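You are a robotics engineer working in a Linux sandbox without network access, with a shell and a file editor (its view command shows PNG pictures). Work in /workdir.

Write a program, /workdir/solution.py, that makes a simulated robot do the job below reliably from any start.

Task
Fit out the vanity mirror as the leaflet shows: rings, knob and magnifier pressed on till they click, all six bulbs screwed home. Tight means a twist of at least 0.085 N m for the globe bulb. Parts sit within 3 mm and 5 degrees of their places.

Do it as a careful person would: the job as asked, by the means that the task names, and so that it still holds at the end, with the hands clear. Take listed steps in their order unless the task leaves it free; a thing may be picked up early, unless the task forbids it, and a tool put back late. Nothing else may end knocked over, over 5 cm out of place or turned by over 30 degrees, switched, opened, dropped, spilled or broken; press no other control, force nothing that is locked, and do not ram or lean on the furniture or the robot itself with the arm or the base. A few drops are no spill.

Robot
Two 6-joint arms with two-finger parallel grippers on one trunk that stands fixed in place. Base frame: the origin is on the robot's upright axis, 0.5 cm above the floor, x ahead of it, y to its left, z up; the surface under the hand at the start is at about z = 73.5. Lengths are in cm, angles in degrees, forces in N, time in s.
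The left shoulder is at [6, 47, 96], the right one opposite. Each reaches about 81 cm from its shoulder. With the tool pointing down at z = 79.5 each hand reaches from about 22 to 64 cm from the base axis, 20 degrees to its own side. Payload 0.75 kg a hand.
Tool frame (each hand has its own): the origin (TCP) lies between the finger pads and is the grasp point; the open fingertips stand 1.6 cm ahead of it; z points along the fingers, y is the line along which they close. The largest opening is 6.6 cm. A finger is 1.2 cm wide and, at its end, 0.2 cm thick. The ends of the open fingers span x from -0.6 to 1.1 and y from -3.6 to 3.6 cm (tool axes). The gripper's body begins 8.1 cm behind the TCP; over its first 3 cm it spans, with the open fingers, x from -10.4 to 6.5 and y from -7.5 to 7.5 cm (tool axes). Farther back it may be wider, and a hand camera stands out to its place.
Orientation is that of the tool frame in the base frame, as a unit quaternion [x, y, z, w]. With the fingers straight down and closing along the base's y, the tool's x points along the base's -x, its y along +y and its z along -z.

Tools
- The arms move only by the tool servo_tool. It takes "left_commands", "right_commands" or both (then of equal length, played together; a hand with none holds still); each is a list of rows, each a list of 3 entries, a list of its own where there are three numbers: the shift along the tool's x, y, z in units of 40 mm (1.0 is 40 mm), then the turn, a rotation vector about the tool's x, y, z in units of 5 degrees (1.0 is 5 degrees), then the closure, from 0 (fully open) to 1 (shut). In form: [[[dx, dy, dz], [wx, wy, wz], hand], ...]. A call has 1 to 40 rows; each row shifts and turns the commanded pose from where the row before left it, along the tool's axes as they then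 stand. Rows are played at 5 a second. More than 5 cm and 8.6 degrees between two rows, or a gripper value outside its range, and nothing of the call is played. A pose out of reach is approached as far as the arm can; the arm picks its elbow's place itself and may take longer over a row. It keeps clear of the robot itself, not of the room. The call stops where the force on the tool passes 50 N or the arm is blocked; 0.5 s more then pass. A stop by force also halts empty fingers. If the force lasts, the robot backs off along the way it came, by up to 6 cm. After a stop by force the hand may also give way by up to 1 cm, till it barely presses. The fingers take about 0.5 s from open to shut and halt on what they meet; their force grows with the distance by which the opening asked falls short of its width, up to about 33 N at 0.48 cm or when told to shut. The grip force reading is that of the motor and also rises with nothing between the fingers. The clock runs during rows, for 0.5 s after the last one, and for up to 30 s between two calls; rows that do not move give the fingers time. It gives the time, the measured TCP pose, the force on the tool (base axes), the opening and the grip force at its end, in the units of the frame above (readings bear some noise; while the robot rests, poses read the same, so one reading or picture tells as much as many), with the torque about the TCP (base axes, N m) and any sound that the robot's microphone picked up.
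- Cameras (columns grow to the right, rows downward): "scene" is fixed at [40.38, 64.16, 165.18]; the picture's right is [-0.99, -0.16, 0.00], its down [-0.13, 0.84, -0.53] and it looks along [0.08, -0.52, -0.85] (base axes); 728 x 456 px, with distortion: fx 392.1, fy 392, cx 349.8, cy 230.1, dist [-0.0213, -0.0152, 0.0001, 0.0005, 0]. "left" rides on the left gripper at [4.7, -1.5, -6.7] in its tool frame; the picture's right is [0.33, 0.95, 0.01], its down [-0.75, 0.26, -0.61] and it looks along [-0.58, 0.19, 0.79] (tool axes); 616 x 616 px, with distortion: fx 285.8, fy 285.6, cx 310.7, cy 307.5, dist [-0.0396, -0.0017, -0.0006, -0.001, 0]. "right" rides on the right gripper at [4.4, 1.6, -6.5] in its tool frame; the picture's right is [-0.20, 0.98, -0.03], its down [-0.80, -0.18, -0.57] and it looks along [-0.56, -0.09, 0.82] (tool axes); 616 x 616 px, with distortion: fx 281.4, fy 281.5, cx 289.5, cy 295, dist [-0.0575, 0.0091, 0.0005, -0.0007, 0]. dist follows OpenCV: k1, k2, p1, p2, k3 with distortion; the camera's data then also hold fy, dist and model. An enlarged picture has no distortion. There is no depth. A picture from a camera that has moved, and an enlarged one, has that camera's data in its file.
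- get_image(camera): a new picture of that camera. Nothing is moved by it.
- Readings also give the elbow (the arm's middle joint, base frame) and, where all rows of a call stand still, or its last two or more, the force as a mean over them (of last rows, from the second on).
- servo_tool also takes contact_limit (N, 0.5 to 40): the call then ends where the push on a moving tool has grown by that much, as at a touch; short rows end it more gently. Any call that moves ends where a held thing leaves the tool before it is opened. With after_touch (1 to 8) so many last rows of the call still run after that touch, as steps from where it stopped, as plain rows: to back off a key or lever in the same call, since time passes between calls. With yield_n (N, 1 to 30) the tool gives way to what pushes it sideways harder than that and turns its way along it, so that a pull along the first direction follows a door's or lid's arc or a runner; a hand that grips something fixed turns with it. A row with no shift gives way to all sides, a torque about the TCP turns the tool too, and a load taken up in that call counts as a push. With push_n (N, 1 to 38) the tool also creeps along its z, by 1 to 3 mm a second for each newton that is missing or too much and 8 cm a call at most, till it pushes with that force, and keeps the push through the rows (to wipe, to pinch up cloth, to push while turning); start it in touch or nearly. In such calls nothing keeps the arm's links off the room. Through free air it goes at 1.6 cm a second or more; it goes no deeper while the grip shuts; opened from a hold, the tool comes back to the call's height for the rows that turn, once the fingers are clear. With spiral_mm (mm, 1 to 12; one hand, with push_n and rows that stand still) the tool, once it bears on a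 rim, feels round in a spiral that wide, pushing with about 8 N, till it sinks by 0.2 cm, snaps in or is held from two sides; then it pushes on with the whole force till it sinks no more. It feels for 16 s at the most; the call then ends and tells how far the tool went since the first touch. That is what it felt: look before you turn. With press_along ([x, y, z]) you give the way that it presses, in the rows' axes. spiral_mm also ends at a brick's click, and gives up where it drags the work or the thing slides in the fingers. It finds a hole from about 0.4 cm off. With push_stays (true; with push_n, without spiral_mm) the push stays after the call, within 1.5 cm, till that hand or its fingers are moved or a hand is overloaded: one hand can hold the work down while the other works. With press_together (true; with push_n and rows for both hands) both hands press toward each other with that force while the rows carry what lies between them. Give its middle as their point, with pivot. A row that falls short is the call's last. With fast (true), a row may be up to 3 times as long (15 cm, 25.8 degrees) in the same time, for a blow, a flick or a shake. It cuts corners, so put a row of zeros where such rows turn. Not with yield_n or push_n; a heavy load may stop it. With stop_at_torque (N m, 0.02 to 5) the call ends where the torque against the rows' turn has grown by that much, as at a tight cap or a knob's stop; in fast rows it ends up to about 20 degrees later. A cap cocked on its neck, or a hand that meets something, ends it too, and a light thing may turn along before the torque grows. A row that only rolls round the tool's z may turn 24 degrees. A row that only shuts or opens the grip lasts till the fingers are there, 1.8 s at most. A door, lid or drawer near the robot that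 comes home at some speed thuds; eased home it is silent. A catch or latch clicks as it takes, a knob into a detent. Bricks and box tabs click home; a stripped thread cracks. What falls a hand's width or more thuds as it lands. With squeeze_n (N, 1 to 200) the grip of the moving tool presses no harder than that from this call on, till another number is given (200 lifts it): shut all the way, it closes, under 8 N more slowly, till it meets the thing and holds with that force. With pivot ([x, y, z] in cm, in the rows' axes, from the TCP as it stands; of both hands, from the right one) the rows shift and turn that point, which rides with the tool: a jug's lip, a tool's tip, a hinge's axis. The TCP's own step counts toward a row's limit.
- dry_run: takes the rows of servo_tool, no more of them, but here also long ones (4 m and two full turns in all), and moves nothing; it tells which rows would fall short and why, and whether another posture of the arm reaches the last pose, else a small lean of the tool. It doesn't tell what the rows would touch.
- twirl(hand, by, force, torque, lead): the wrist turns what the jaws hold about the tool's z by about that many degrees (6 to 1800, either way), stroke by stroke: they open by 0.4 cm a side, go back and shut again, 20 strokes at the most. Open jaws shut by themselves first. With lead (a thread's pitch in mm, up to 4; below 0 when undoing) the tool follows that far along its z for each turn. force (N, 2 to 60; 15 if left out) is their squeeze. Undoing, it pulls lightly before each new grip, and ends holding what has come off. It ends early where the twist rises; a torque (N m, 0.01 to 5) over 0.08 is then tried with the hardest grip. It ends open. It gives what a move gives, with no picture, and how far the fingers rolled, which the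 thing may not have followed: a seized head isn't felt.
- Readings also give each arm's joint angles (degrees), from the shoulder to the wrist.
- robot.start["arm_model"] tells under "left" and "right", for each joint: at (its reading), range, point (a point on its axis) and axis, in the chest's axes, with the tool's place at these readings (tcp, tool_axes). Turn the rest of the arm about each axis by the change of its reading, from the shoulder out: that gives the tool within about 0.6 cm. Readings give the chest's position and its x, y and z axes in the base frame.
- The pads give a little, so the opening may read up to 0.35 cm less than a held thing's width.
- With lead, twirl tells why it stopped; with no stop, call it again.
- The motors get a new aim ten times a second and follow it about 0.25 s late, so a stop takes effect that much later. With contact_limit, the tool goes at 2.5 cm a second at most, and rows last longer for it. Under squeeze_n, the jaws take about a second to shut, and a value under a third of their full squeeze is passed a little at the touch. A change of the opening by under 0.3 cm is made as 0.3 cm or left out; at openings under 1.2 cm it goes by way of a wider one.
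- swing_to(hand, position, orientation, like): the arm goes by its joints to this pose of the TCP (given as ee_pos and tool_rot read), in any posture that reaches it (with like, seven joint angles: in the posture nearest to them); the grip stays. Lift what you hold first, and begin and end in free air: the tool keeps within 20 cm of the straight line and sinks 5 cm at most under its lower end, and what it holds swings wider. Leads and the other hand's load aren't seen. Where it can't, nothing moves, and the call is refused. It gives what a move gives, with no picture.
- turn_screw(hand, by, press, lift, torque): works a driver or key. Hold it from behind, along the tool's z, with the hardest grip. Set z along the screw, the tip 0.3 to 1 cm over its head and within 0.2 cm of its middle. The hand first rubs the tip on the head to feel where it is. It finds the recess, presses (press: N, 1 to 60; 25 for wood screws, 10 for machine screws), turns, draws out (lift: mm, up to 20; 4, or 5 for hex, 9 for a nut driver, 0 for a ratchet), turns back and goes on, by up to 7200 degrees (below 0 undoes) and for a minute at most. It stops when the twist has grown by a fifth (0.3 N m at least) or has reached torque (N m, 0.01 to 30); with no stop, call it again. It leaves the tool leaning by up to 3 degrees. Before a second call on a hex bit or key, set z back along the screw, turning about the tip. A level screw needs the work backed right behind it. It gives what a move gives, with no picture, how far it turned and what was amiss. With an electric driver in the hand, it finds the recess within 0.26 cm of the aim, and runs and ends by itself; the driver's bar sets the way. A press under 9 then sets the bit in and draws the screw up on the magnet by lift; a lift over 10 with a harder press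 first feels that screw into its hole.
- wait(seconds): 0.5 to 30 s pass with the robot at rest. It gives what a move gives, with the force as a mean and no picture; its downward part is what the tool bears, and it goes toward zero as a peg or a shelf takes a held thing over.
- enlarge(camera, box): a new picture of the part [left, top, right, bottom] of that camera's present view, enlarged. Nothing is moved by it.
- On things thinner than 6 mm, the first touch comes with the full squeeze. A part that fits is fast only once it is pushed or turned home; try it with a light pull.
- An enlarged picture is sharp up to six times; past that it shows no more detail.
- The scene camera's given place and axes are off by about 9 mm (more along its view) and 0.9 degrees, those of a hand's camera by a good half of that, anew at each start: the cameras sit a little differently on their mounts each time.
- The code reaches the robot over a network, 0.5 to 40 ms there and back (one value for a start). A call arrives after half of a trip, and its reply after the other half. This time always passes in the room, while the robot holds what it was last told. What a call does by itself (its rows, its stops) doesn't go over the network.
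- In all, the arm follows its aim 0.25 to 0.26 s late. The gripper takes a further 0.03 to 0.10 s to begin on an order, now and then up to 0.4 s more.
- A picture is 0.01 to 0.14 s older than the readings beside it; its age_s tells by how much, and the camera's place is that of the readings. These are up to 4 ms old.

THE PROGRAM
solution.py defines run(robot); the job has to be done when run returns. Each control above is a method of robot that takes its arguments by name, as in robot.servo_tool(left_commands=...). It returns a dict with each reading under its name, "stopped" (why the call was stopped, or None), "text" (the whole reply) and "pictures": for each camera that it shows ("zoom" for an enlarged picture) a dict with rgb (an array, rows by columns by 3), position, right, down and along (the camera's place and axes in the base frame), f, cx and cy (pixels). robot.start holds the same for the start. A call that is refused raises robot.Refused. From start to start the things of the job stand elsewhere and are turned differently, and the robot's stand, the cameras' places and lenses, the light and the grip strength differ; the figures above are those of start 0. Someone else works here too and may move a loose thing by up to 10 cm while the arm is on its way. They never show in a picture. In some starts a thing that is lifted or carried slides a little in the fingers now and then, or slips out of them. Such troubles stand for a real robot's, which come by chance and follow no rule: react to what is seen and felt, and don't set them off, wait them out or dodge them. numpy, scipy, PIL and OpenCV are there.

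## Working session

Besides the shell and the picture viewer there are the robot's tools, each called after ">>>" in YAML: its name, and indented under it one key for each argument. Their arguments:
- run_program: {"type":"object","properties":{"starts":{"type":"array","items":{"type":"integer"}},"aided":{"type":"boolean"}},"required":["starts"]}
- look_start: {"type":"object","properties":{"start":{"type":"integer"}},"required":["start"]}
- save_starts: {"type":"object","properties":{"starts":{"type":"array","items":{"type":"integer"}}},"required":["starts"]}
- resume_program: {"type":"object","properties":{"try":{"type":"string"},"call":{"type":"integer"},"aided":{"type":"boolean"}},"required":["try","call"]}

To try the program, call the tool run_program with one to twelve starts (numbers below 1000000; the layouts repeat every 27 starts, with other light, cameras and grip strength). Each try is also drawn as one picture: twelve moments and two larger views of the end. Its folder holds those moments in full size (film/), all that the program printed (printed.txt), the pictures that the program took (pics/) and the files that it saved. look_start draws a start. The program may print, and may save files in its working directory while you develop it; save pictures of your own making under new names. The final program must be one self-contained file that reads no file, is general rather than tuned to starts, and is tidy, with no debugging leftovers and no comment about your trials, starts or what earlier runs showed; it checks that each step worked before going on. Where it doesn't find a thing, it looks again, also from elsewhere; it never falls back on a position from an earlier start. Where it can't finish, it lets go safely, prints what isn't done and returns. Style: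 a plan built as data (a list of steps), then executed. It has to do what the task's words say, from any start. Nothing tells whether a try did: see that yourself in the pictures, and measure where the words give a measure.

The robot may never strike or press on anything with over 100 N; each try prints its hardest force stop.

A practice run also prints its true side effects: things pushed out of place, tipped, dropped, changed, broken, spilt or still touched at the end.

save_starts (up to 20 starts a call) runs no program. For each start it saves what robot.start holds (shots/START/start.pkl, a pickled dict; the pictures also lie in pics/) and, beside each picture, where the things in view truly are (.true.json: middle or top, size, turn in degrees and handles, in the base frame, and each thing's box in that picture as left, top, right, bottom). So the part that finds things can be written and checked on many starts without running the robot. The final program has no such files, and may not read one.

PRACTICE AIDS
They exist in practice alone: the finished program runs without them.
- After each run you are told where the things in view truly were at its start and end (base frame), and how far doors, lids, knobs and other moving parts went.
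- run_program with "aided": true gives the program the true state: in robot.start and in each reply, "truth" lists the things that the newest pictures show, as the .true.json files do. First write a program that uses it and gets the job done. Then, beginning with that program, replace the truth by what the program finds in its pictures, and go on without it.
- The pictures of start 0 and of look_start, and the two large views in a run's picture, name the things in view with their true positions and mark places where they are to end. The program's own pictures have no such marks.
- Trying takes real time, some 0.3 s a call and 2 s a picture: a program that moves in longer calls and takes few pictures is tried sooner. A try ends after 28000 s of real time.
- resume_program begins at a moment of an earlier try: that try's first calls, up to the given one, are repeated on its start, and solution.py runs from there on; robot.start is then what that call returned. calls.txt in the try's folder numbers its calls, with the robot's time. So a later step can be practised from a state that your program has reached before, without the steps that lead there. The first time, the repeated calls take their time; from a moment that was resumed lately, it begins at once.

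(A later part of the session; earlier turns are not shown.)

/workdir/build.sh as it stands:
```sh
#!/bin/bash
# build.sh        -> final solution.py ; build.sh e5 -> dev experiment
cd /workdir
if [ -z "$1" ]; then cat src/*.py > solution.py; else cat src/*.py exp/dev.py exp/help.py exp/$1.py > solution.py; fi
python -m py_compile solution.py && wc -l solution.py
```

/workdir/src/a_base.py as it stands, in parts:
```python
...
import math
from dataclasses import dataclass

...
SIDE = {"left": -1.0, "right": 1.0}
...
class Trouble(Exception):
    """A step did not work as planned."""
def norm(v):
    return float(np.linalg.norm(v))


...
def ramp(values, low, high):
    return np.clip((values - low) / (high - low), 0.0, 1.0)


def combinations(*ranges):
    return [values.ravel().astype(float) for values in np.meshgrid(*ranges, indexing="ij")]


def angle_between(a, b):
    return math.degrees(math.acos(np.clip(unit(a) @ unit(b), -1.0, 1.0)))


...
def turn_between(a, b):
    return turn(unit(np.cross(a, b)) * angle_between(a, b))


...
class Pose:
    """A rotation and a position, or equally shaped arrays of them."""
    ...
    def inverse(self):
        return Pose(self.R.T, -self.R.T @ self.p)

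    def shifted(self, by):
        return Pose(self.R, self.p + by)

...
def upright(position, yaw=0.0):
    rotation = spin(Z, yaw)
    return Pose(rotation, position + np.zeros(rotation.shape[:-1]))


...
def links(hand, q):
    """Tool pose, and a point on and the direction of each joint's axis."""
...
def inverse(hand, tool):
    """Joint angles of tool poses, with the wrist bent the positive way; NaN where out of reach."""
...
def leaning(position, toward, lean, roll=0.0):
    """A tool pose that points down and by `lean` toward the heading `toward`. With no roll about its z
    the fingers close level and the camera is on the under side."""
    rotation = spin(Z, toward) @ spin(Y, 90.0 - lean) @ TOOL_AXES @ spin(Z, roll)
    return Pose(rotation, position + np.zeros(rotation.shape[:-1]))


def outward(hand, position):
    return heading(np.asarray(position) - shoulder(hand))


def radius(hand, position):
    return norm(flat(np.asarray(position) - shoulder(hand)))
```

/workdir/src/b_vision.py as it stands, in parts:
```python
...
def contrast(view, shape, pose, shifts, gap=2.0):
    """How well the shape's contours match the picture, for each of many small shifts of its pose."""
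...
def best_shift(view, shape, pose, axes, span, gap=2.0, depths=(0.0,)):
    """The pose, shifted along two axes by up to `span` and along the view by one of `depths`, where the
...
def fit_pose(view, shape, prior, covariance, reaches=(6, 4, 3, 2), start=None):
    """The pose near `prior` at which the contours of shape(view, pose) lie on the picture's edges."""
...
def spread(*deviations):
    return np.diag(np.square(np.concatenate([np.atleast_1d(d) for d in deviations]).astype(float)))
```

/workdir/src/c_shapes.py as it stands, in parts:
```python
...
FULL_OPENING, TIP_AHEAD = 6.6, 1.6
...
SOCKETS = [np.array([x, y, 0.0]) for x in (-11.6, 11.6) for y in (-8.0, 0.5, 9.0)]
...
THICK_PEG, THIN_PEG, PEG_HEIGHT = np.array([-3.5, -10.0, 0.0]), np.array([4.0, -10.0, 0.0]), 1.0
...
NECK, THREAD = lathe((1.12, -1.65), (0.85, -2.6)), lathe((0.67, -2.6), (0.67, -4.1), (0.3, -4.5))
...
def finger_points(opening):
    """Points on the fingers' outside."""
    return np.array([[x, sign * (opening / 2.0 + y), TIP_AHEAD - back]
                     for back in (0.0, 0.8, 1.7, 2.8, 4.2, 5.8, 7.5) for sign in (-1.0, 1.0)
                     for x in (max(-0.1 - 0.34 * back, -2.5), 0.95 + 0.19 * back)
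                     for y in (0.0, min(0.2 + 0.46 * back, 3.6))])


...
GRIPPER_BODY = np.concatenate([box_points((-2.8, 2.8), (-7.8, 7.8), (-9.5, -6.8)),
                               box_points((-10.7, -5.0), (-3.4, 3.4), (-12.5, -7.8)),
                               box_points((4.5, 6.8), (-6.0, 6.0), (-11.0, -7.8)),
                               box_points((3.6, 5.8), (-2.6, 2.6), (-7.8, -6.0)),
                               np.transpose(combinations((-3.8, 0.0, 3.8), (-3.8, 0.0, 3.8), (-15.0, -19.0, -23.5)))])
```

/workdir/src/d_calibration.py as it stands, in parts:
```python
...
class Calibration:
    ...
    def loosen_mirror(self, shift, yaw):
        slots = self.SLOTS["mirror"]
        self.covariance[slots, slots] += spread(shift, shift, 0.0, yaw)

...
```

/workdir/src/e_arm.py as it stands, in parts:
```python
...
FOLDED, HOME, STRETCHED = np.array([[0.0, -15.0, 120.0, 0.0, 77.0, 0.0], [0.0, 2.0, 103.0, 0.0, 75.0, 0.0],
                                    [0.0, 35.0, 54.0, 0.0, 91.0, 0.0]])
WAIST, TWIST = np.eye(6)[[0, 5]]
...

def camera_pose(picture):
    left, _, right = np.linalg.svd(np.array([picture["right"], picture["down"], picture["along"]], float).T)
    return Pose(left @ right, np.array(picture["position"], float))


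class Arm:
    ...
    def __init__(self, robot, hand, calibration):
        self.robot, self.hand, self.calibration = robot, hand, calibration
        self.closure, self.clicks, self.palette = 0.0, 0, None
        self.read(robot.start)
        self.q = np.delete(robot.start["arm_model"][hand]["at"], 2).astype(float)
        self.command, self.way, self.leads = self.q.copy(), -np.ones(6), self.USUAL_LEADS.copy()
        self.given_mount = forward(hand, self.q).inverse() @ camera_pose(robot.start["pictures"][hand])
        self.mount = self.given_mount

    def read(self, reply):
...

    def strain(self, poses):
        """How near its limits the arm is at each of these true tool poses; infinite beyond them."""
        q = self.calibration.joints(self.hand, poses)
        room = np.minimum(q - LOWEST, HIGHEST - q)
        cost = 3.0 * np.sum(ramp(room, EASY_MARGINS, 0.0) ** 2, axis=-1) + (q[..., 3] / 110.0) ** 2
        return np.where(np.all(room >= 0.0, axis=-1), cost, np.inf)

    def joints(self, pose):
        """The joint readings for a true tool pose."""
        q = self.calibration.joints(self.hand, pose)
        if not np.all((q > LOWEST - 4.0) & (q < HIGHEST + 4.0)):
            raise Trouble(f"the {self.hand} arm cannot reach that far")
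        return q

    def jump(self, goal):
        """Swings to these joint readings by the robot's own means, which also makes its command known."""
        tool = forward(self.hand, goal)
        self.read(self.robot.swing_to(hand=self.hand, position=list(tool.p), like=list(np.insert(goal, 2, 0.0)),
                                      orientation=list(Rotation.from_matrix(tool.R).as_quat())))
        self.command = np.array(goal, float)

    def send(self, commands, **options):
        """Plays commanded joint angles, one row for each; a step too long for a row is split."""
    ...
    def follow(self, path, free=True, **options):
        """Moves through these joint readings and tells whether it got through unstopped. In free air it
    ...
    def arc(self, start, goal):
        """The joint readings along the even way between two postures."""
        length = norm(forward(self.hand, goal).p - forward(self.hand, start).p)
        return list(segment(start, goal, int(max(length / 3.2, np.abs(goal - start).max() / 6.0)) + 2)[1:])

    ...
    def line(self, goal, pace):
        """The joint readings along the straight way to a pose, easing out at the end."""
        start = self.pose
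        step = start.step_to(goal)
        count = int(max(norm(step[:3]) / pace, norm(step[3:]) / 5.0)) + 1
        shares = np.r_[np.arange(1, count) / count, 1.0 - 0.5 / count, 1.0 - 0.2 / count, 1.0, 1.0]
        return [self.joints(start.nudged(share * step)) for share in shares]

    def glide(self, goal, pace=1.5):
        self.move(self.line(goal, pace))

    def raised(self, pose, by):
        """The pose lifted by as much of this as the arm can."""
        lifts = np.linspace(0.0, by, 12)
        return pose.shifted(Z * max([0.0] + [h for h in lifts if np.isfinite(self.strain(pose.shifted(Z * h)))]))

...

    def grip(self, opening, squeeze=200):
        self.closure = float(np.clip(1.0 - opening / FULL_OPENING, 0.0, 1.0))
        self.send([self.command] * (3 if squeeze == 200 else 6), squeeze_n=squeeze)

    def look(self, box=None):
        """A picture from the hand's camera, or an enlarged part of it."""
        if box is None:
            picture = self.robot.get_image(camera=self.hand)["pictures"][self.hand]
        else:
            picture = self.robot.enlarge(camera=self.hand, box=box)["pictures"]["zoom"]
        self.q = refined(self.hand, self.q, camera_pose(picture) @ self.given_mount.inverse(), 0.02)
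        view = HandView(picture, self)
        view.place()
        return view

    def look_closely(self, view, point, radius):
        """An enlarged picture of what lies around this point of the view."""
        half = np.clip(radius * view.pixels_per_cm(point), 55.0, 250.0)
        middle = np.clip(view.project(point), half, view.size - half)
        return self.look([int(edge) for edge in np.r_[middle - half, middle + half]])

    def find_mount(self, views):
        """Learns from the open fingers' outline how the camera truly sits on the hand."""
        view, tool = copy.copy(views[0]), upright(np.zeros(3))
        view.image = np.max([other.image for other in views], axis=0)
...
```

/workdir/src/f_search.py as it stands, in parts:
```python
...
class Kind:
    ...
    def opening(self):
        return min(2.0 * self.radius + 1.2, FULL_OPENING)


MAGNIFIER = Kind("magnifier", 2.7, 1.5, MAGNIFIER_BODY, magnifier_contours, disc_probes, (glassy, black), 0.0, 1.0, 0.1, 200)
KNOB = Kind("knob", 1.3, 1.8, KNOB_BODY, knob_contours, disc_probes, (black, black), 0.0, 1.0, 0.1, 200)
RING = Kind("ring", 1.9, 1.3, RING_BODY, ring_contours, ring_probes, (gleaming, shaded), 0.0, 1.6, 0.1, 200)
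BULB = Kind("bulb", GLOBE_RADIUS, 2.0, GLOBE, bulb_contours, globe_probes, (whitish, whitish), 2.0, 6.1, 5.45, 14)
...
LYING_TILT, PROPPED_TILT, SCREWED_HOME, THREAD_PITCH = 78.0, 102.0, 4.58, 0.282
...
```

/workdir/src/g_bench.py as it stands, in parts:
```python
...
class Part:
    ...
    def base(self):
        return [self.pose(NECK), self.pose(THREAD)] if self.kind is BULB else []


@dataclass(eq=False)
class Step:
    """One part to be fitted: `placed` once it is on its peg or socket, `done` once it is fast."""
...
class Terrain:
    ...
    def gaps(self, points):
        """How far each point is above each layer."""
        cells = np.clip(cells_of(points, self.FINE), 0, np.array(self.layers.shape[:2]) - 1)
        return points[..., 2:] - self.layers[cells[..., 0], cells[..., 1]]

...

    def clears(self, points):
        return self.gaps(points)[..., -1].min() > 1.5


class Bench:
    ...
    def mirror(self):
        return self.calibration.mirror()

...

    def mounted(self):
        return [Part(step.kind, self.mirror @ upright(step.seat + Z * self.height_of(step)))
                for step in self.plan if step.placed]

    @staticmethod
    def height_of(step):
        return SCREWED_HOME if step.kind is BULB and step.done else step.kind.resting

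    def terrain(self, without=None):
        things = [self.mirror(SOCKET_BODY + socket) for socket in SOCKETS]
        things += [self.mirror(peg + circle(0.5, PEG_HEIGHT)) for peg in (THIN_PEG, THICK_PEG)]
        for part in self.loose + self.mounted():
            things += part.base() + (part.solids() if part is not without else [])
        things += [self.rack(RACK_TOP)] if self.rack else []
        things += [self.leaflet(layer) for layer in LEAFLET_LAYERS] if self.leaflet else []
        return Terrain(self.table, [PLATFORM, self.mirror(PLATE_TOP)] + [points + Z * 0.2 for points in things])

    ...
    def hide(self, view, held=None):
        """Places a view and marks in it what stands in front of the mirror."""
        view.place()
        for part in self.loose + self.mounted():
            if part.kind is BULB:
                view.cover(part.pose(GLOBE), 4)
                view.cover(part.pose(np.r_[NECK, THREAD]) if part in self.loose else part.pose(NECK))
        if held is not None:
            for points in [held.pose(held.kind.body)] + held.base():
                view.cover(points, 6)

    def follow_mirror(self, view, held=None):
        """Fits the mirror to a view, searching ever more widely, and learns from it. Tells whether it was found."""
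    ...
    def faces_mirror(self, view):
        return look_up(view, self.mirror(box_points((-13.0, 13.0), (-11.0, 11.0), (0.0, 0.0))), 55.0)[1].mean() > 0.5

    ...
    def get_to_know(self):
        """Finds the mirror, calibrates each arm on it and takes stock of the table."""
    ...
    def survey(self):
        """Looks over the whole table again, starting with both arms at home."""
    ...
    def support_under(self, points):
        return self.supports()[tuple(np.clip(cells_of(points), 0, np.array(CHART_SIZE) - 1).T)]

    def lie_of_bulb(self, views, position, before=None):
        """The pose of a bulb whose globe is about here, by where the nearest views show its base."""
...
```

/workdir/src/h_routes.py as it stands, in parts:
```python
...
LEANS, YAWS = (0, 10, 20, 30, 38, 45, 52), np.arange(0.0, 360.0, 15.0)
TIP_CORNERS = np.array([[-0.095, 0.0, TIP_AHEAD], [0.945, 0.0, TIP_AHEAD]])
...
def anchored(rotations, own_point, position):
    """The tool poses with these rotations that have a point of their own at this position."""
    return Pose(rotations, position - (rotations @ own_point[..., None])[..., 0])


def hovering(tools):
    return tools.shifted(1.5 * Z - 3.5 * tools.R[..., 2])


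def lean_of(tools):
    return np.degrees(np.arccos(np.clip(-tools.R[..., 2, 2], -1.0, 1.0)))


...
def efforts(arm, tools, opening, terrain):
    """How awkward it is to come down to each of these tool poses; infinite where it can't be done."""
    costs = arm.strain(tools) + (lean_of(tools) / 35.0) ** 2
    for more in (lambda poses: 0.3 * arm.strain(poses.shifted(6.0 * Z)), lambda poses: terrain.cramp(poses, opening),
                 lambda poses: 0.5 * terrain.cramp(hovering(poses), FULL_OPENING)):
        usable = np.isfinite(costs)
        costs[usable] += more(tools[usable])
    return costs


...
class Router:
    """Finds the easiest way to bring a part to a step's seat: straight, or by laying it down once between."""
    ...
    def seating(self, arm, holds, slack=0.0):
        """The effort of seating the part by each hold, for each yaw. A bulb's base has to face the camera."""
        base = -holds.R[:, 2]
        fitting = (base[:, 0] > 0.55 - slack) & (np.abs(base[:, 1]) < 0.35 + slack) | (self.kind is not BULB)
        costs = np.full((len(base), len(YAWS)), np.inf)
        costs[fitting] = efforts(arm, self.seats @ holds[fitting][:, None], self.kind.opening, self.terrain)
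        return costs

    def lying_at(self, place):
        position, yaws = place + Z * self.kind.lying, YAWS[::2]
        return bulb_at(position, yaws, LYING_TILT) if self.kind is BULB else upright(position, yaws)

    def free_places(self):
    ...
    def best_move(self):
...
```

```bash
cd /workdir && python - <<'EOF'
import re
p='src/h_routes.py'; s=open(p).read()
s=s.replace("""    costs = arm.strain(tools) + (lean_of(tools) / 35.0) ** 2
""","""    leans = lean_of(tools)
    costs = np.where(leans < 66.0, arm.strain(tools) + (leans / 35.0) ** 2 + 6.0 * ramp(leans, 45.0, 66.0) ** 2, np.inf)
""")
open(p,'w').write(s)
p='src/g_bench.py'; s=open(p).read()
s=s.replace("""    def clears(self, points):
        return self.gaps(points)[..., -1].min() > 1.5
""","""    def hazard(self, way):
        \"\"\"A price for how near to things a body passes, given its points at each stage of its way.\"\"\"
        return np.sum(np.maximum(1.5 - self.gaps(way).min(1), 0.0) @ [10.0, 3.0, 1.0, 0.5])
""")
open(p,'w').write(s)
p='src/e_arm.py'; s=open(p).read()
s=s.replace("self.closure, self.clicks, self.palette = 0.0, 0, None","self.closure, self.clicks, self.palette, self.load = 0.0, 0, None, None")
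s=s.replace("""    def grip(self, opening, squeeze=200):
        self.closure = float(np.clip(1.0 - opening / FULL_OPENING, 0.0, 1.0))
        self.send([self.command] * (3 if squeeze == 200 else 6), squeeze_n=squeeze)
""","""    def grip(self, opening, squeeze=200):
        self.closure = closure_for(opening)
        self.send([self.command] * (3 if squeeze == 200 else 6), squeeze_n=squeeze)

    def roll(self, stages, squeeze):
        \"\"\"Takes each stage in turn: sets the fingers to its opening, then rolls about the tool's z by its angle.\"\"\"
        rows = []
        for opening, angle in stages:
            waits = 0 if closure_for(opening) == self.closure else 2 if opening else 5
            count, self.closure = int(abs(angle) / 22.0) + 1, closure_for(opening)
            for step in [0.0] * waits + [angle / count] * count + [0.0]:
                rows.append([[0.0, 0.0, 0.0], [0.0, 0.0, step / 5.0], self.closure])
            self.command = self.command + TWIST * SIDE[self.hand] * angle
        for first in range(0, len(rows), 40):
            self.read(self.robot.servo_tool(**{f"{self.hand}_commands": rows[first:first + 40]}, squeeze_n=squeeze))
            if self.stopped:
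                self.command = self.q.copy()
                raise Trouble(f"the {self.hand} arm was stopped: {self.stopped}")

    def bear_down(self, point, force):
        \"\"\"The change of the command that adds this force at a point which rests on something.\"\"\"
        _, points, axes = links(self.hand, self.q)
        return np.cross(axes, point - points) @ force / 100.0 / self.STIFFNESS
""")
s=s.replace('''def camera_pose(picture):''','''def closure_for(opening):
    return float(np.clip(1.0 - opening / FULL_OPENING, 0.0, 1.0))


def camera_pose(picture):''')
open(p,'w').write(s)
EOF
cat > src/i_fitter.py <<'EOF'


# ---------------------------------------------------------------- fitting the parts

PRESSING_OPENINGS = {KNOB: 1.2, MAGNIFIER: 2.0, RING: 2.6}
GLOBE_ON_AXIS = np.array([0.0, 0.0, 0.6])
RUNNING_SQUEEZE, TIGHTENING_SQUEEZE, TWIST_WANTED = 6, 14, 0.17


class Fitter(Bench):
    """The moves by which parts are brought to the mirror and made fast."""

    # ------------------------------------------------------------ getting about

    def travel(self, arm, goal):
        """Brings the tool down to a pose, by the shortest of some ways that clears everything."""
        body = [finger_points(arm.opening), GRIPPER_BODY] + (arm.load.outside() if arm.load else [])
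        body, terrain, ways = np.concatenate(body), self.terrain(), []
        for level in (8.0, 12.0, 17.0, 23.0):
            start, end = (arm.raised(pose, max(self.table + level - pose.p[2], 0.0)) for pose in (arm.pose, goal))
            first, last = arm.joints(start), arm.joints(end)
            for stops in ([first, last], [first, HOME + WAIST * first[0], HOME + WAIST * last[0], last]):
                path = [q for ends in zip(stops, stops[1:]) for q in arm.arc(*ends)]
                hazard = terrain.hazard(np.array([self.calibration.tool(arm.hand, q)(body) for q in path]))
                ways.append((hazard + 0.02 * (len(path) + level), start, path))
        _, start, path = min(ways, key=lambda way: way[0])
        if norm(start.p - arm.pose.p) > 0.3:
            arm.glide(start, 2.5)
        arm.move(path + path[-1:])
        arm.jump(arm.command)
        arm.glide(goal, 2.0)

    def go_home(self, but=None):
        for arm in self.arms:
            if arm is not but and np.abs(arm.q - HOME).max() > 6.0:
                self.travel(arm, self.calibration.tool(arm.hand, HOME))

    def sight_mirror(self, arm):
        """Looks at the mirror from where the arm stands and measures what it carries."""
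        view = arm.look()
        found = self.follow_mirror(view, arm.carried())
        if arm.load:
            self.measure_load(arm, view)
        if not found:
            raise Trouble("the mirror is not where it was")
        return view

    # ------------------------------------------------------------ picking up and laying down

    def locate(self, arm, part):
        """The pose of a loose part, seen from just above it."""
        view, kind = arm.look(), part.kind
        if self.faces_mirror(view):
            self.follow_mirror(view)
        view.place()
        shape = globe_contours if kind is BULB else kind.contours
        start = best_shift(view, shape, best_shift(view, shape, part.pose, [X, Y], 2.0), [X, Y], 0.4)
        fit = fit_pose(view, shape, start, spread(0.4, 0.4, 0.3, [0.3] * 3), (8, 6, 4, 3, 2))
        if fit.support < 0.6 or contrast(view, shape, fit.pose, np.zeros((1, 3)))[0] < 0.15:
            raise Trouble(f"the {kind.name} is no longer where it was")
        if kind is not BULB:
            return upright(fit.pose.p)
        pose = self.lie_of_bulb([view], fit.pose.p, part.pose)
        return fit_pose(view, bulb_contours, pose, spread([0.1] * 3, [5.0] * 3), (10, 8, 6, 4, 3)).pose

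    def pick(self, move):
        """Lifts the part and tells whether it did; it doesn't if the part lies too differently for this hold."""
        arm, part, kind = move.arm, move.part, move.part.kind
        self.go_home(but=arm)
        arm.grip(FULL_OPENING)
        before, grasp = part.pose, part.pose @ move.hold
        self.travel(arm, hovering(grasp))
        part.pose = self.locate(arm, part)
        if norm(part.pose.p - before.p) > 1.2 or angle_between(part.pose.R[:, 2], before.R[:, 2]) > 12.0:
            return False
        arm.grip(kind.opening)
        arm.follow(arm.line(grasp.shifted(part.pose.p - before.p), 1.0), free=False)
        arm.grip(0.0, kind.squeeze)
        if not kind.fills(arm.opening):
            arm.grip(kind.opening)
            raise Trouble(f"the fingers missed the {kind.name}")
        self.loose.remove(part)
        held = arm.pose.inverse() @ part.pose
        arm.load = Part(kind, Pose(held.R, held.p * [1.0, 0.0, 1.0]))
        arm.rise(6.0)
        self.measure_load(arm, arm.look())
        return True

    def measure_load(self, arm, view):
        """Finds how the part sits in the fingers; it may have slid."""
        kind, expected, tool = arm.load.kind, arm.carried().pose, arm.pose
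        if not kind.fills(arm.opening):
            arm.load = None
            raise Trouble(f"the {kind.name} has left the fingers")
        view.place()
        axes = np.kron(np.eye(2), tool.R)
        doubt = axes @ spread(0.15, 0.08, 0.15, [4.0] * 3 if kind is BULB else [0.7, 2.5, 0.7]) @ axes.T
        fit = fit_pose(view, kind.contours, expected, doubt, (8, 5, 3, 2, 2))
        if fit.support < 0.7:
            start = best_shift(view, kind.contours, expected, [tool.R[:, 0], tool.R[:, 2]], 1.0)
            wider = fit_pose(view, kind.contours, expected, 9.0 * doubt, (12, 8, 5, 3, 2, 2), start)
            fit = wider if wider.support > fit.support + 0.1 else fit
        if fit.support > 0.5:
            arm.load.pose = tool.inverse() @ fit.pose

    def lay_down(self, arm, pose):
        kind, goal = arm.load.kind, pose @ arm.load.pose.inverse()
        self.travel(arm, arm.raised(goal, 4.0))
        view = arm.look()
        if self.faces_mirror(view):
            self.follow_mirror(view, arm.carried())
        self.measure_load(arm, view)
        rotation = turn_between(goal.R @ arm.load.pose.R[:, 2], pose.R[:, 2]) @ goal.R
        place = np.r_[pose.p[:2], self.support_under(pose.p) + kind.lying]
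        arm.follow(arm.line(anchored(rotation, arm.load.pose.p, place - 0.15 * Z), 1.0), free=False)
        self.loose.append(Part(kind, Pose(pose.R, np.r_[arm.carried().pose.p[:2], place[2]])))
        self.release(arm, kind)

    def release(self, arm, kind):
        arm.grip(kind.opening)
        arm.load = None
        arm.follow(arm.line(hovering(arm.pose), 1.5), free=False)
        self.calibration.loosen_mirror(0.1, 0.3)

    # ------------------------------------------------------------ putting on

    def put_on(self, arm, step):
        """Slides the carried part onto its peg or socket and lets go."""
        kind, router, hold = step.kind, Router(self, step), arm.load.pose.inverse()
        costs = router.seating(arm, hold[None], slack=0.15)[0]
        if not np.isfinite(costs).any():
            raise Trouble(f"the {kind.name} sits badly in the fingers")
        planned, clicks = (router.seats[costs.argmin()] @ hold).R, arm.clicks

        def over(height):
            rotation = turn_between(planned @ arm.load.pose.R[:, 2], Z) @ planned
            return anchored(rotation, arm.load.pose.p, self.mirror(step.seat) + Z * height)

        def offset():
            return arm.carried().pose.p - self.mirror(step.seat)

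        self.travel(arm, arm.raised(over(kind.entering), 6.0))
        self.sight_mirror(arm)
        for _ in range(5):
            arm.glide(over(kind.entering + 2.0))
            self.sight_mirror(arm)
            arm.follow(arm.line(over(kind.entering - 0.6), 1.0), free=False)
            self.calibration.loosen_mirror(0.05, 0.15)
            if offset()[2] < kind.entering - 0.3:
                arm.follow(arm.line(over(kind.resting - 0.2), 0.5), free=False)
                self.sight_mirror(arm)
                if offset()[2] < kind.resting + 0.35 and norm(offset()[:2]) < 0.4:
                    step.placed, step.done = True, kind is not BULB and arm.clicks > clicks
                    return self.release(arm, kind)
            arm.follow(arm.line(arm.raised(arm.pose, kind.entering + 4.5 - offset()[2]), 1.5), free=False)
        raise Trouble(f"the {kind.name} does not go on")

    def bring(self, step):
        """Brings a part to the step's seat, laying it down between if one hold doesn't get it there."""
        for _ in range(8):
            move = Router(self, step).best_move()
            if self.pick(move):
                if move.relay is None:
                    return self.put_on(move.arm, step)
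                self.lay_down(move.arm, move.relay)
        raise Trouble(f"no {step.kind.name} could be brought to its place")

    # ------------------------------------------------------------ making fast

    def away(self, arm):
        """The price of using this arm while the other one is out."""
        return 1.0 * (np.abs(arm.q - HOME).max() < 6.0)

    def press(self, step):
        """Presses a part down with the fingertips, harder and harder, till it clicks."""
        opening, rise = PRESSING_OPENINGS[step.kind], Z * (step.kind.resting + step.kind.height)
        towards, leans = combinations(YAWS, LEANS)
        tips = TIP_CORNERS[1] - 0.52 * X * (leans[:, None] == 0.0)
        tools, terrain = anchored(leaning(rise, towards, leans).R, tips, self.mirror(step.seat) + rise), self.terrain()
        costs = np.array([efforts(arm, tools.shifted(0.8 * Z), opening, terrain) + self.away(arm) for arm in self.arms])
        if not np.isfinite(costs).any():
            raise Trouble(f"the {step.kind.name} is out of reach")
        which, k = np.unravel_index(costs.argmin(), costs.shape)
        arm = self.arms[which]

        def over(height):
            return anchored(tools.R[k], tips[k], self.mirror(step.seat) + rise + Z * height)

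        self.go_home(but=arm)
        self.travel(arm, over(3.0))
        self.sight_mirror(arm)
        arm.grip(opening)
        clicks = arm.clicks
        arm.follow(arm.line(over(-0.15), 1.0), free=False)
        touching, unloaded = arm.command, arm.force
        for force in range(6, 40, 4):
            if arm.clicks > clicks or arm.stopped:
                break
            lacking = np.clip(force * Z - (arm.force - unloaded), -6.0, 6.0)
            arm.send([arm.command + arm.bear_down(arm.pose(tips[k]), -lacking)] * 2)
        arm.send([0.5 * (touching + arm.command), touching])
        step.done = arm.clicks > clicks
        arm.follow(arm.line(arm.raised(arm.pose, 3.0), 1.5), free=False)
        self.calibration.loosen_mirror(0.15, 0.5)
        if not step.done:
            raise Trouble(f"the {step.kind.name} did not click")

    def screwing_pose(self, step):
        """The arm and tool rotation for turning a bulb, and how far the tool can roll to each side."""
        others = [other for other in self.plan if other is not step]
        terrain, rolls, choices = self.terrain(plan=others), np.arange(-168.0, 169.0, 6.0), []
        globe, middle = self.mirror(step.seat) + Z * SCREWED_HOME, len(rolls) // 2
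        for arm in self.arms:
            towards, leans = combinations(outward(arm.hand, globe) + np.arange(-45, 46, 15), (0, 10, 18, 25, 30, 35, 40, 45, 50))
            tools = anchored(leaning(globe, towards[:, None], leans[:, None], rolls).R, GLOBE_ON_AXIS, globe)
            costs = efforts(arm, tools, BULB.opening, terrain)
            costs[(np.abs(tools.R[..., 2, 1]) > 0.44) | (costs > costs[:, middle, None] + 3.5)] = np.inf
            for rotation, lean, usable, cost in zip(tools.R[:, middle], leans, np.isfinite(costs), costs[:, middle]):
                reach = [np.argmin(np.r_[side, False]) - 1 for side in (usable[middle::-1], usable[middle:])]
                span = rolls[middle - reach[0]], rolls[middle + reach[1]]
                if usable[middle] and span[1] - span[0] >= 36.0:
                    cost += 150.0 / ((span[1] - span[0]) * math.cos(math.radians(lean))) + self.away(arm)
                    choices.append((cost, arm, rotation, span))
        if not choices:
            raise Trouble("the bulb is out of reach")
        return min(choices, key=lambda choice: choice[0])[1:]

    def bulb_height(self, arm, step, expected):
        view = self.sight_mirror(arm)
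        globe = upright(self.mirror(step.seat) + Z * expected)
        start = best_shift(view, globe_contours, globe, [Z, np.zeros(3)], 0.8, 1.5)
        fit = fit_pose(view, globe_contours, start, spread(0.04, 0.04, 0.3, [0.1] * 3), (5, 3, 2, 2))
        if fit.support < 0.4:
            raise Trouble("the bulb is not in its socket")
        return fit.pose.p[2] - self.mirror.p[2]

    def screw(self, step):
        """Turns a bulb, round after round, till it sinks no more and takes the wanted twist."""
        arm, rotation, (low, high) = self.screwing_pose(step)
        upright_share, twist = -rotation[2, 2], 0.0

        def at(height):
            return anchored(rotation, GLOBE_ON_AXIS, self.mirror(step.seat) + Z * height)

        self.go_home(but=arm)
        arm.grip(FULL_OPENING)
        hover = hovering(at(BULB.resting))
        self.travel(arm, hover)
        height = self.bulb_height(arm, step, BULB.resting)
        for _ in range(8):
            left = 360.0 * max(height - SCREWED_HOME, 0.0) / THREAD_PITCH
            angle = min(left + 200.0, 660.0)
            strokes = math.ceil(angle / upright_share / (high - low))
            stroke = angle / upright_share / strokes
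            first = float(np.clip(-0.5 * stroke, low, high - stroke))
            arm.grip(BULB.opening)
            arm.follow(arm.line(at(height - 0.5 * min(left, angle) * THREAD_PITCH / 360.0), 1.0), free=False)
            for back in [first] + [-stroke] * (strokes - 1):
                arm.roll([(BULB.opening, back), (0.0, stroke)], RUNNING_SQUEEZE)
                if not BULB.fills(arm.opening):
                    self.release(arm, BULB)
                    raise Trouble("the fingers missed the bulb")
            arm.roll([(BULB.opening, -first - stroke)], RUNNING_SQUEEZE)
            if angle > left + 100.0:
                twist = self.tighten(arm, upright_share)
            arm.grip(BULB.opening)
            arm.follow(arm.line(hover, 1.5), free=False)
            arm.grip(FULL_OPENING)
            self.calibration.loosen_mirror(0.15, 0.6)
            before, height = height, self.bulb_height(arm, step, height - min(left, angle) * THREAD_PITCH / 360.0)
            step.done = before - height < 0.06 and height < SCREWED_HOME + 0.2 and twist >= 0.7 * TWIST_WANTED
            if step.done:
                return
        raise Trouble("the bulb does not get tight")

    @staticmethod
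    def tighten(arm, upright_share):
        """Twists the bulb a little at a time with a firm grip, and tells the greatest twist about its axis."""
        arm.grip(0.0, TIGHTENING_SQUEEZE)
        twist = 0.0
        for _ in range(6):
            arm.roll([(0.0, 2.0)], TIGHTENING_SQUEEZE)
            twist = max(twist, -upright_share * arm.torque @ arm.pose.R[:, 2])
            if twist >= TWIST_WANTED:
                break
        return twist

    # ------------------------------------------------------------ the plan

    def recover(self):
        """Lays down what is still carried, takes the hands clear and looks over the table again."""
        self.let_go()
        self.survey()

    def let_go(self):
        for arm in self.arms:
            if arm.load:
                self.lay_down(arm, Router(self, Step(arm.load.kind, np.zeros(3))).resting_place(arm))
        self.go_home()
        for arm in self.arms:
            arm.grip(FULL_OPENING)

    def make_plan(self):
        """The leaflet's steps in their order; of the sockets, those farthest from the bulbs' arm come first."""
        bulbs = [part.pose.p for part in self.loose if part.kind is BULB]
        hand = min(SIDE, key=lambda side: sum(radius(side, place) for place in bulbs))
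        sockets = sorted(SOCKETS, key=lambda socket: -radius(hand, self.mirror(socket)))
        return ([Step(KNOB, THIN_PEG), Step(MAGNIFIER, THICK_PEG)]
                + [Step(RING, socket) for socket in sockets] + [Step(BULB, socket) for socket in sockets])

    def carry_out(self, step):
        if not step.placed:
            self.bring(step)
        if not step.done:
            (self.screw if step.kind is BULB else self.press)(step)
EOF
python - <<'EOF'
p='/workdir/src/h_routes.py'; s=open(p).read()
s+='''
    def resting_place(self, arm):
        """The pose in which the arm can lay down most easily what it carries."""
        lies = [self.lying_at(place) for place in self.free_places()]
        hold = arm.load.pose.inverse()
        spins = upright(np.zeros(3), YAWS[::2])
        poses = [poses[:, None] @ spins for poses in lies]
        costs = np.array([efforts(arm, pose @ hold, self.kind.opening, self.terrain) for pose in poses])
        if not np.isfinite(costs).any():
            raise Trouble(f"there is no room to lay the {self.kind.name} down")
        place, *lie = np.unravel_index(costs.argmin(), costs.shape)
        return poses[place][tuple(lie)]
'''
open(p,'w').write(s)
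p='/workdir/src/g_bench.py'; s=open(p).read()
s=s.replace('''        return [self.pose(NECK), self.pose(THREAD)] if self.kind is BULB else []
''','''        return [self.pose(NECK), self.pose(THREAD)] if self.kind is BULB else []

    def outside(self):
        return [self.pose(self.kind.body)] + self.base()
''')
s=s.replace("for points in [held.pose(held.kind.body)] + held.base():","for points in held.outside():")
s=s.replace('''    def mounted(self):
        return [Part(step.kind, self.mirror @ upright(step.seat + Z * self.height_of(step)))
                for step in self.plan if step.placed]
''','''    def mounted(self, plan=None):
        return [Part(step.kind, self.mirror @ upright(step.seat + Z * self.height_of(step)))
                for step in plan or self.plan if step.placed]
''')
s=s.replace("def terrain(self, without=None):","def terrain(self, without=None, plan=None):").replace("for part in self.loose + self.mounted():\n            things +=","for part in self.loose + self.mounted(plan):\n            things +=")
open(p,'w').write(s)
p='/workdir/src/f_search.py'; s=open(p).read()
s=s.replace('''        return min(2.0 * self.radius + 1.2, FULL_OPENING)
''','''        return min(2.0 * self.radius + 1.2, FULL_OPENING)

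    def fills(self, opening):
        return -0.65 < opening - 2.0 * self.radius < 0.2
''')
open(p,'w').write(s)
p='/workdir/src/e_arm.py'; s=open(p).read()
s=s.replace('''    def strain(self, poses):''','''    def carried(self):
        """The load, which is kept in the tool's frame, as it stands in the room."""
        return self.load and replace(self.load, pose=self.pose @ self.load.pose)

    def strain(self, poses):''')
open(p,'w').write(s)
p='/workdir/src/a_base.py'; s=open(p).read()
s=s.replace("from dataclasses import dataclass","from dataclasses import dataclass, replace")
open(p,'w').write(s)
EOF
cat > src/j_run.py <<'EOF'


def attempt(action, robot):
    """Runs an action and tells whether it worked."""
    try:
        action()
        return True
    except (Trouble, robot.Refused) as trouble:
        print(f"Setback: {trouble}")
        return False


def run(robot):
    fitter = Fitter(robot)
    if not any(attempt(fitter.get_to_know, robot) for _ in range(2)):
        print("Not done: nothing was fitted.")
        return
    fitter.plan = fitter.make_plan()
    for step in fitter.plan:
        if any(other.seat is step.seat and not other.done for other in fitter.plan[:fitter.plan.index(step)]):
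            continue
        for _ in range(4):
            if attempt(lambda: fitter.carry_out(step), robot):
                break
            attempt(fitter.recover, robot)
    attempt(fitter.let_go, robot)
    undone = [step.kind.name for step in fitter.plan if not step.done]
    print(f"Not done: {', '.join(undone)}." if undone else "The mirror is fitted out.")
EOF
ls runs | tail -3; ls runs/018_start30; grep -n "" runs/016*/printed.txt | head -5; python - <<'EOF'
import pickle
L=pickle.load(open(sorted(__import__('glob').glob('/workdir/runs/014*/log.pkl'))[0],'rb'))
for e in L[20:60]:
    if e['call']=='servo_tool': print({k:v for k,v in e['r'].items() if k.startswith('left') and ('torque' in k or 'force' in k)})
print(L[30]['r'].keys())
EOF
```

```text
018_start48
018_start49
018_start50
calls.txt
film
film.png
log.pkl
pics
printed.txt
solution.py
1:mount 1.0
2:(0.9911855442926398, array([ 0.1 ,  0.14, -0.05, -0.28,  1.05,  0.61]))
3:(0.9475788538427365, array([ 0.01,  0.  , -0.01, -0.11, -0.13,  0.08]))
4:(1.0, array([ 0.06,  0.07, -0.02,  0.03,  0.13, -0.05]))
5:(0.9151441331709298, array([-0.01, -0.03, -0.01,  0.02,  0.07, -0.02]))
{'left_wrist_force': [-1.2, 2.8, 0.8], 'left_torque': [-0.02, -0.08, -0.02], 'left_grip_force': 0.0}
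{'left_wrist_force': [0.6, -1.6, 1.9], 'left_torque': [0.11, 0.13, 0.04], 'left_grip_force': 0.1}
{'left_wrist_force': [-0.7, 0.5, 1.8], 'left_mean force': [-0.32, 0.67, 1.4], 'left_torque': [-0.05, -0.05, -0.04], 'left_grip_force': 0.1}
{'left_wrist_force': [1.6, -2.9, 1.0], 'left_torque': [0.16, 0.05, -0.05], 'left_grip_force': 0.0}
{'left_wrist_force': [-1.1, 2.7, 3.0], 'left_mean force': [-0.39, 1.29, 3.16], 'left_torque': [-0.11, -0.09, -0.05], 'left_grip_force': 8.2}
{'left_wrist_force': [-0.2, 0.3, 0.0], 'left_torque': [0.04, -0.06, 0.11], 'left_grip_force': 6.8}
{'left_wrist_force': [-1.7, 1.6, 0.4], 'left_torque': [-0.06, -0.11, 0.12], 'left_grip_force': 6.6}
{'left_wrist_force': [0.4, -0.1, -0.8], 'left_torque': [0.0, -0.03, 0.13], 'left_grip_force': 6.3}
{'left_wrist_force': [1.5, -2.2, 0.1], 'left_torque': [0.11, 0.12, 0.15], 'left_grip_force': 6.8}
{'left_wrist_force': [-2.4, 2.7, 0.9], 'left_torque': [-0.07, -0.09, 0.22], 'left_grip_force': 7.9}
{'left_wrist_force': [-1.1, 1.6, 0.7], 'left_torque': [-0.09, -0.03, 0.21], 'left_grip_force': 6.1}
{'left_wrist_force': [-1.4, 3.7, 0.4], 'left_torque': [-0.1, -0.12, 0.21], 'left_grip_force': 7.6}
{'left_wrist_force': [-2.1, 2.3, 0.1], 'left_torque': [-0.05, 0.03, 0.17], 'left_grip_force': 5.9}
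{'left_wrist_force': [-0.2, 1.2, 0.6], 'left_mean force': [-0.5, 0.13, 1.0], 'left_torque': [-0.09, -0.15, -0.02], 'left_grip_force': 0.0}
{'left_wrist_force': [-0.5, 0.3, 2.1], 'left_torque': [0.08, -0.01, -0.06], 'left_grip_force': 0.1}
{'left_wrist_force': [-2.1, 3.6, 0.8], 'left_mean force': [-1.68, 2.46, 1.62], 'left_torque': [-0.18, -0.04, -0.01], 'left_grip_force': 9.0}
{'left_wrist_force': [-0.7, -0.8, 4.2], 'left_torque': [0.1, 0.09, 0.07], 'left_grip_force': 9.6}
{'left_wrist_force': [-3.2, 2.6, 0.8], 'left_torque': [-0.16, -0.04, 0.13], 'left_grip_force': 8.1}
dict_keys(['stopped', 'text', 't', 'left_ee_pos', 'left_tool_rot', 'left_wrist_force', 'left_mean force', 'left_torque', 'left_grip_width', 'left_grip_force', 'left_joint angles', 'left_elbow', 'right_ee_pos', 'right_tool_rot', 'right_wrist_force', 'right_mean force', 'right_torque', 'right_grip_width', 'right_grip_force', 'right_joint angles', 'right_elbow', "left joints allow a turn about the tool's z of", 'chest position', 'chest axes', 'truth', 'pictures'])
```

```bash
cd /workdir && df -h . | tail -1 && ls runs/018_start30/pics | head -8 && ls runs/018_start30/pics | wc -l && du -sh runs && cat > exp/dev.py <<'EOF'


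import pickle, time, traceback, sys
np.set_printoptions(precision=2,suppress=True,linewidth=200)
LOG=[]; SPY=[None]
class Spy:
    def __init__(s,robot): s.robot=robot; s.start=robot.start; s.Refused=robot.Refused; s.n=0; s.t=0; s.truth=robot.start.get('truth'); LOG.append(dict(call='start',r=robot.start)); SPY[0]=s
    def __getattr__(s,name):
        def f(**kw):
            r=getattr(s.robot,name)(**kw); s.n+=1; s.last=r; s.t=r.get('t',s.t)
            if r.get('truth'): s.truth=r['truth']
            q=dict(r)
            if name in('get_image','enlarge'): q['pictures']={k:{**v,'rgb':cv2.imencode('.webp',np.asarray(v['rgb'],np.uint8),[cv2.IMWRITE_WEBP_QUALITY,98])[1]} for k,v in q['pictures'].items()}
            else: q.pop('truth',None); q.pop('text',None)
            LOG.append(dict(call=name,n=s.n,kw=kw,r=q)); return r
        return f
def note(tag,**kw): LOG.append(dict(call='note',tag=tag,n=SPY[0].n,t=SPY[0].t,**kw))
def plain(x):
    if isinstance(x,Pose): return ('Pose',x.R.copy(),x.p.copy())
    if isinstance(x,Fit): return ('Fit',plain(x.pose),x.support,x.matches)
    if isinstance(x,Part): return ('Part',x.kind.name,plain(x.pose))
    if isinstance(x,Step): return ('Step',x.kind.name,x.seat.copy(),x.placed,x.done)
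    if isinstance(x,Move): return ('Move',x.cost,x.arm.hand,plain(x.part),plain(x.hold),plain(x.relay))
    if isinstance(x,Arm): return ('Arm',x.hand,x.q.copy(),x.command.copy(),plain(x.load),plain(x.mount),x.opening,x.force.copy(),x.leads.copy(),x.palette and (x.palette.table,x.palette.white),plain(x.given_mount))
    if isinstance(x,(list,tuple)): return [plain(y) for y in x] if len(x)<20 else None
    if isinstance(x,np.ndarray): return x.copy() if x.size<50 else None
    return x if isinstance(x,(int,float,str,bool,np.floating,np.bool_)) else None
FIT=[None]
def state():
    f=FIT[0]; return dict(cal=f.calibration.state.copy(),cov=f.calibration.covariance.astype(np.float32),arms=plain(f.arms),loose=plain(f.loose),plan=plain(f.plan),rack=plain(f.rack),leaflet=plain(f.leaflet))
def trace(owner,name,full=False):
    old=owner[name] if isinstance(owner,dict) else getattr(owner,name); static=not isinstance(owner,dict) and isinstance(owner.__dict__.get(name),staticmethod)
    def new(*a,**k):
        if isinstance(a[0],Bench): FIT[0]=a[0]
        note('>'+name,args=plain(a),state=state() if full else None)
        try: r=old(*a,**k)
        except Exception as e: note('!'+name,error=str(e)); raise
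        note('<'+name,args=plain(a),result=plain(r),state=state() if full else None); return r
    if isinstance(owner,dict): owner[name]=new
    else: setattr(owner,name,staticmethod(new) if static else new)
for name in('pick','locate','measure_load','lay_down','put_on','press','screw','bulb_height','carry_out','recover','sight_mirror'): trace(Fitter,name,True)
for name in('travel','tighten','screwing_pose','release'): trace(Fitter,name)
for name in('follow_mirror','take_stock'): trace(Bench,name,True)
for name in('line','follow'): trace(Arm,name)
trace(Router,'best_move'); trace(globals(),'fit_pose')
final_run=run
def run(robot):
    t0=time.process_time()
    try: (main if 'main' in globals() else final_run)(Spy(robot))
    except Exception: traceback.print_exc(file=sys.stdout)
    print('calls',SPY[0].n,'pics',sum(e['call'] in('get_image','enlarge') for e in LOG),'t',round(SPY[0].t),'cpu',round(time.process_time()-t0))
    pickle.dump(LOG,open('log.pkl','wb'))
EOF
cat > exp/e13.py <<'EOF'
def main(robot):
    f=Fitter(robot); f.get_to_know(); f.plan=f.make_plan(); P=f.plan
    for step in (P[0],P[1],P[2],P[7],P[8],P[13]):
        ok=attempt(lambda: f.carry_out(step),robot); print(step.kind.name,ok,robot.n,round(robot.t))
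        if not ok: attempt(f.recover,robot)
    f.let_go()
EOF
python - <<'EOF'
p='/workdir/src/i_fitter.py'; s=open(p).read()
s=s.replace("""        arm.follow(arm.line(over(-0.15), 1.0), free=False)
""","""        path = arm.line(over(-0.15), 1.0)
        arm.follow(path + path[-1:] * 2, free=False)
""").replace("-lacking)] * 2)","-lacking)] * 4)")
open(p,'w').write(s)
EOF
echo > exp/empty.py; ./build.sh e13
```

```text
/dev/vda        252G  2.3G   79G   3% /
000_left.json
000_left.png
000_right.json
000_right.png
000_scene.json
000_scene.png
004_left.json
004_left.png
50
812M	runs
1899 solution.py
```

>>> run_program:
  starts: [0]
  aided: true

```text
start 0: the program ran to its end; ended at 768 s after 514 calls; force stops 0; side effects: van bulb1 is still touched; picture: runs/019_start0/film.png
truly, at the start (base frame, cm): vanity mirror middle [52.8, 6.6, 75.6], turned -102.0 degrees; trim ring middle [57.7, -17.8, 74.1], turned -90.0 degrees; trim ring middle [45.6, -36.5, 74.1], turned -11.0 degrees; trim ring middle [43.1, -25.7, 74.1], turned 157.0 degrees; trim ring middle [53.0, -21.4, 74.1], turned -124.0 degrees; trim ring middle [39.3, -32.5, 74.1], turned -60.0 degrees; trim ring middle [55.7, -27.3, 74.1], turned -63.0 degrees; globe bulb middle [72.1, 27.9, 75.0], turned 75.0 degrees; globe bulb middle [53.3, 42.5, 75.0], turned 165.0 degrees; globe bulb middle [64.2, 41.4, 75.7], turned -163.0 degrees; globe bulb middle [70.6, 37.9, 75.1], turned 17.0 degrees; globe bulb middle [46.0, 49.2, 75.1], turned 26.0 degrees; globe bulb middle [42.7, 36.5, 75.0], turned 148.0 degrees; dimmer knob middle [55.4, -37.0, 74.3], turned 28.0 degrees; magnifying mirror middle [63.7, -22.7, 74.2], turned 172.0 degrees; bulb rack middle [55.9,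 32.2, 74.5], turned 86.0 degrees
truly, at the end (base frame, cm): vanity mirror middle [50.5, 9.2, 77.5], turned -99.0 degrees; trim ring middle [57.7, -17.8, 74.1], turned -90.0 degrees; trim ring middle [48.5, -36.2, 74.1], turned 126.0 degrees; trim ring middle [53.0, -21.4, 74.1], turned -124.0 degrees; trim ring middle [45.6, -15.3, 74.1], turned 119.0 degrees; trim ring middle [55.7, -27.3, 74.1], turned -63.0 degrees; globe bulb middle [72.1, 27.9, 75.0], turned 75.0 degrees; globe bulb middle [44.2, 21.2, 82.9], turned 169.0 degrees; globe bulb middle [64.2, 41.4, 75.7], turned -163.0 degrees; globe bulb middle [70.6, 37.9, 75.1], turned 17.0 degrees; globe bulb middle [47.8, 53.7, 75.1], turned 89.0 degrees; globe bulb middle [42.7, 36.5, 75.0], turned 148.0 degrees; dimmer knob middle [57.3, -42.4, 74.3], turned 28.0 degrees; magnifying mirror middle [48.9, 9.2, 78.7], turned 147.0 degrees; bulb rack middle [55.9, 32.2, 74.5], turned 86.0 degrees
Setback: the mirror is not where it was
knob False 67 108
Setback: the mirror is not where it was
magnifier False 132 200
Setback: no ring could be brought to its place
ring False 323 470
Setback: the ring is no longer where it was
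ring False 368 530
Setback: the mirror is not where it was
bulb False 422 605
Setback: the left arm was stopped: stopped in row 35 (left hand): the held thing left the tool; the commanded pose is now the measured one
bulb False 512 765
Setback: the left arm was stopped: stopped in row 6 (left hand): the arm was blocked; the commanded pose is now the measured one
Traceback (most recent call last):
  File "solution.py", line 1889, in run
    try: (main if 'main' in globals() else final_run)(Spy(robot))
         ~~~~~~~~~~~~~~~~~~~~~~~~~~~~~~~~~~~~~~~~~~~~^^^^^^^^^^^^
  File "solution.py", line 1899, in main
    f.let_go()
    ~~~~~~~~^^
  File "solution.py", line 1796, in let_go
    self.go_home()
    ~~~~~~~~~~~~^^
  File "solution.py", line 1532, in go_home
    self.travel(arm, self.calibration.tool(arm.hand, HOME))
    ~~~~~~~~~~~^^^^^^^^^^^^^^^^^^^^^^^^^^^^^^^^^^^^^^^^^^^^
  File "solution.py", line 1876, in new
    try: r=old(*a,**k)
           ~~~^^^^^^^^
  File "solution.py", line 1524, in travel
    arm.glide(start, 2.5)
    ~~~~~~~~~^^^^^^^^^^^^
  File "solution.py", line 764, in glide
    self.move(self.line(goal, pace))
    ~~~~~~~~~^^^^^^^^^^^^^^^^^^^^^^^
  File "solution.py", line 745, in move
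    raise Trouble(f"the {self.hand} arm was stopped: {self.stopped}")
<run_path>.Trouble: the left arm was stopped: stopped in row 6 (left hand): the arm was blocked; the commanded pose is now the measured one
calls 514 pics 148 t 768 cpu 77
```

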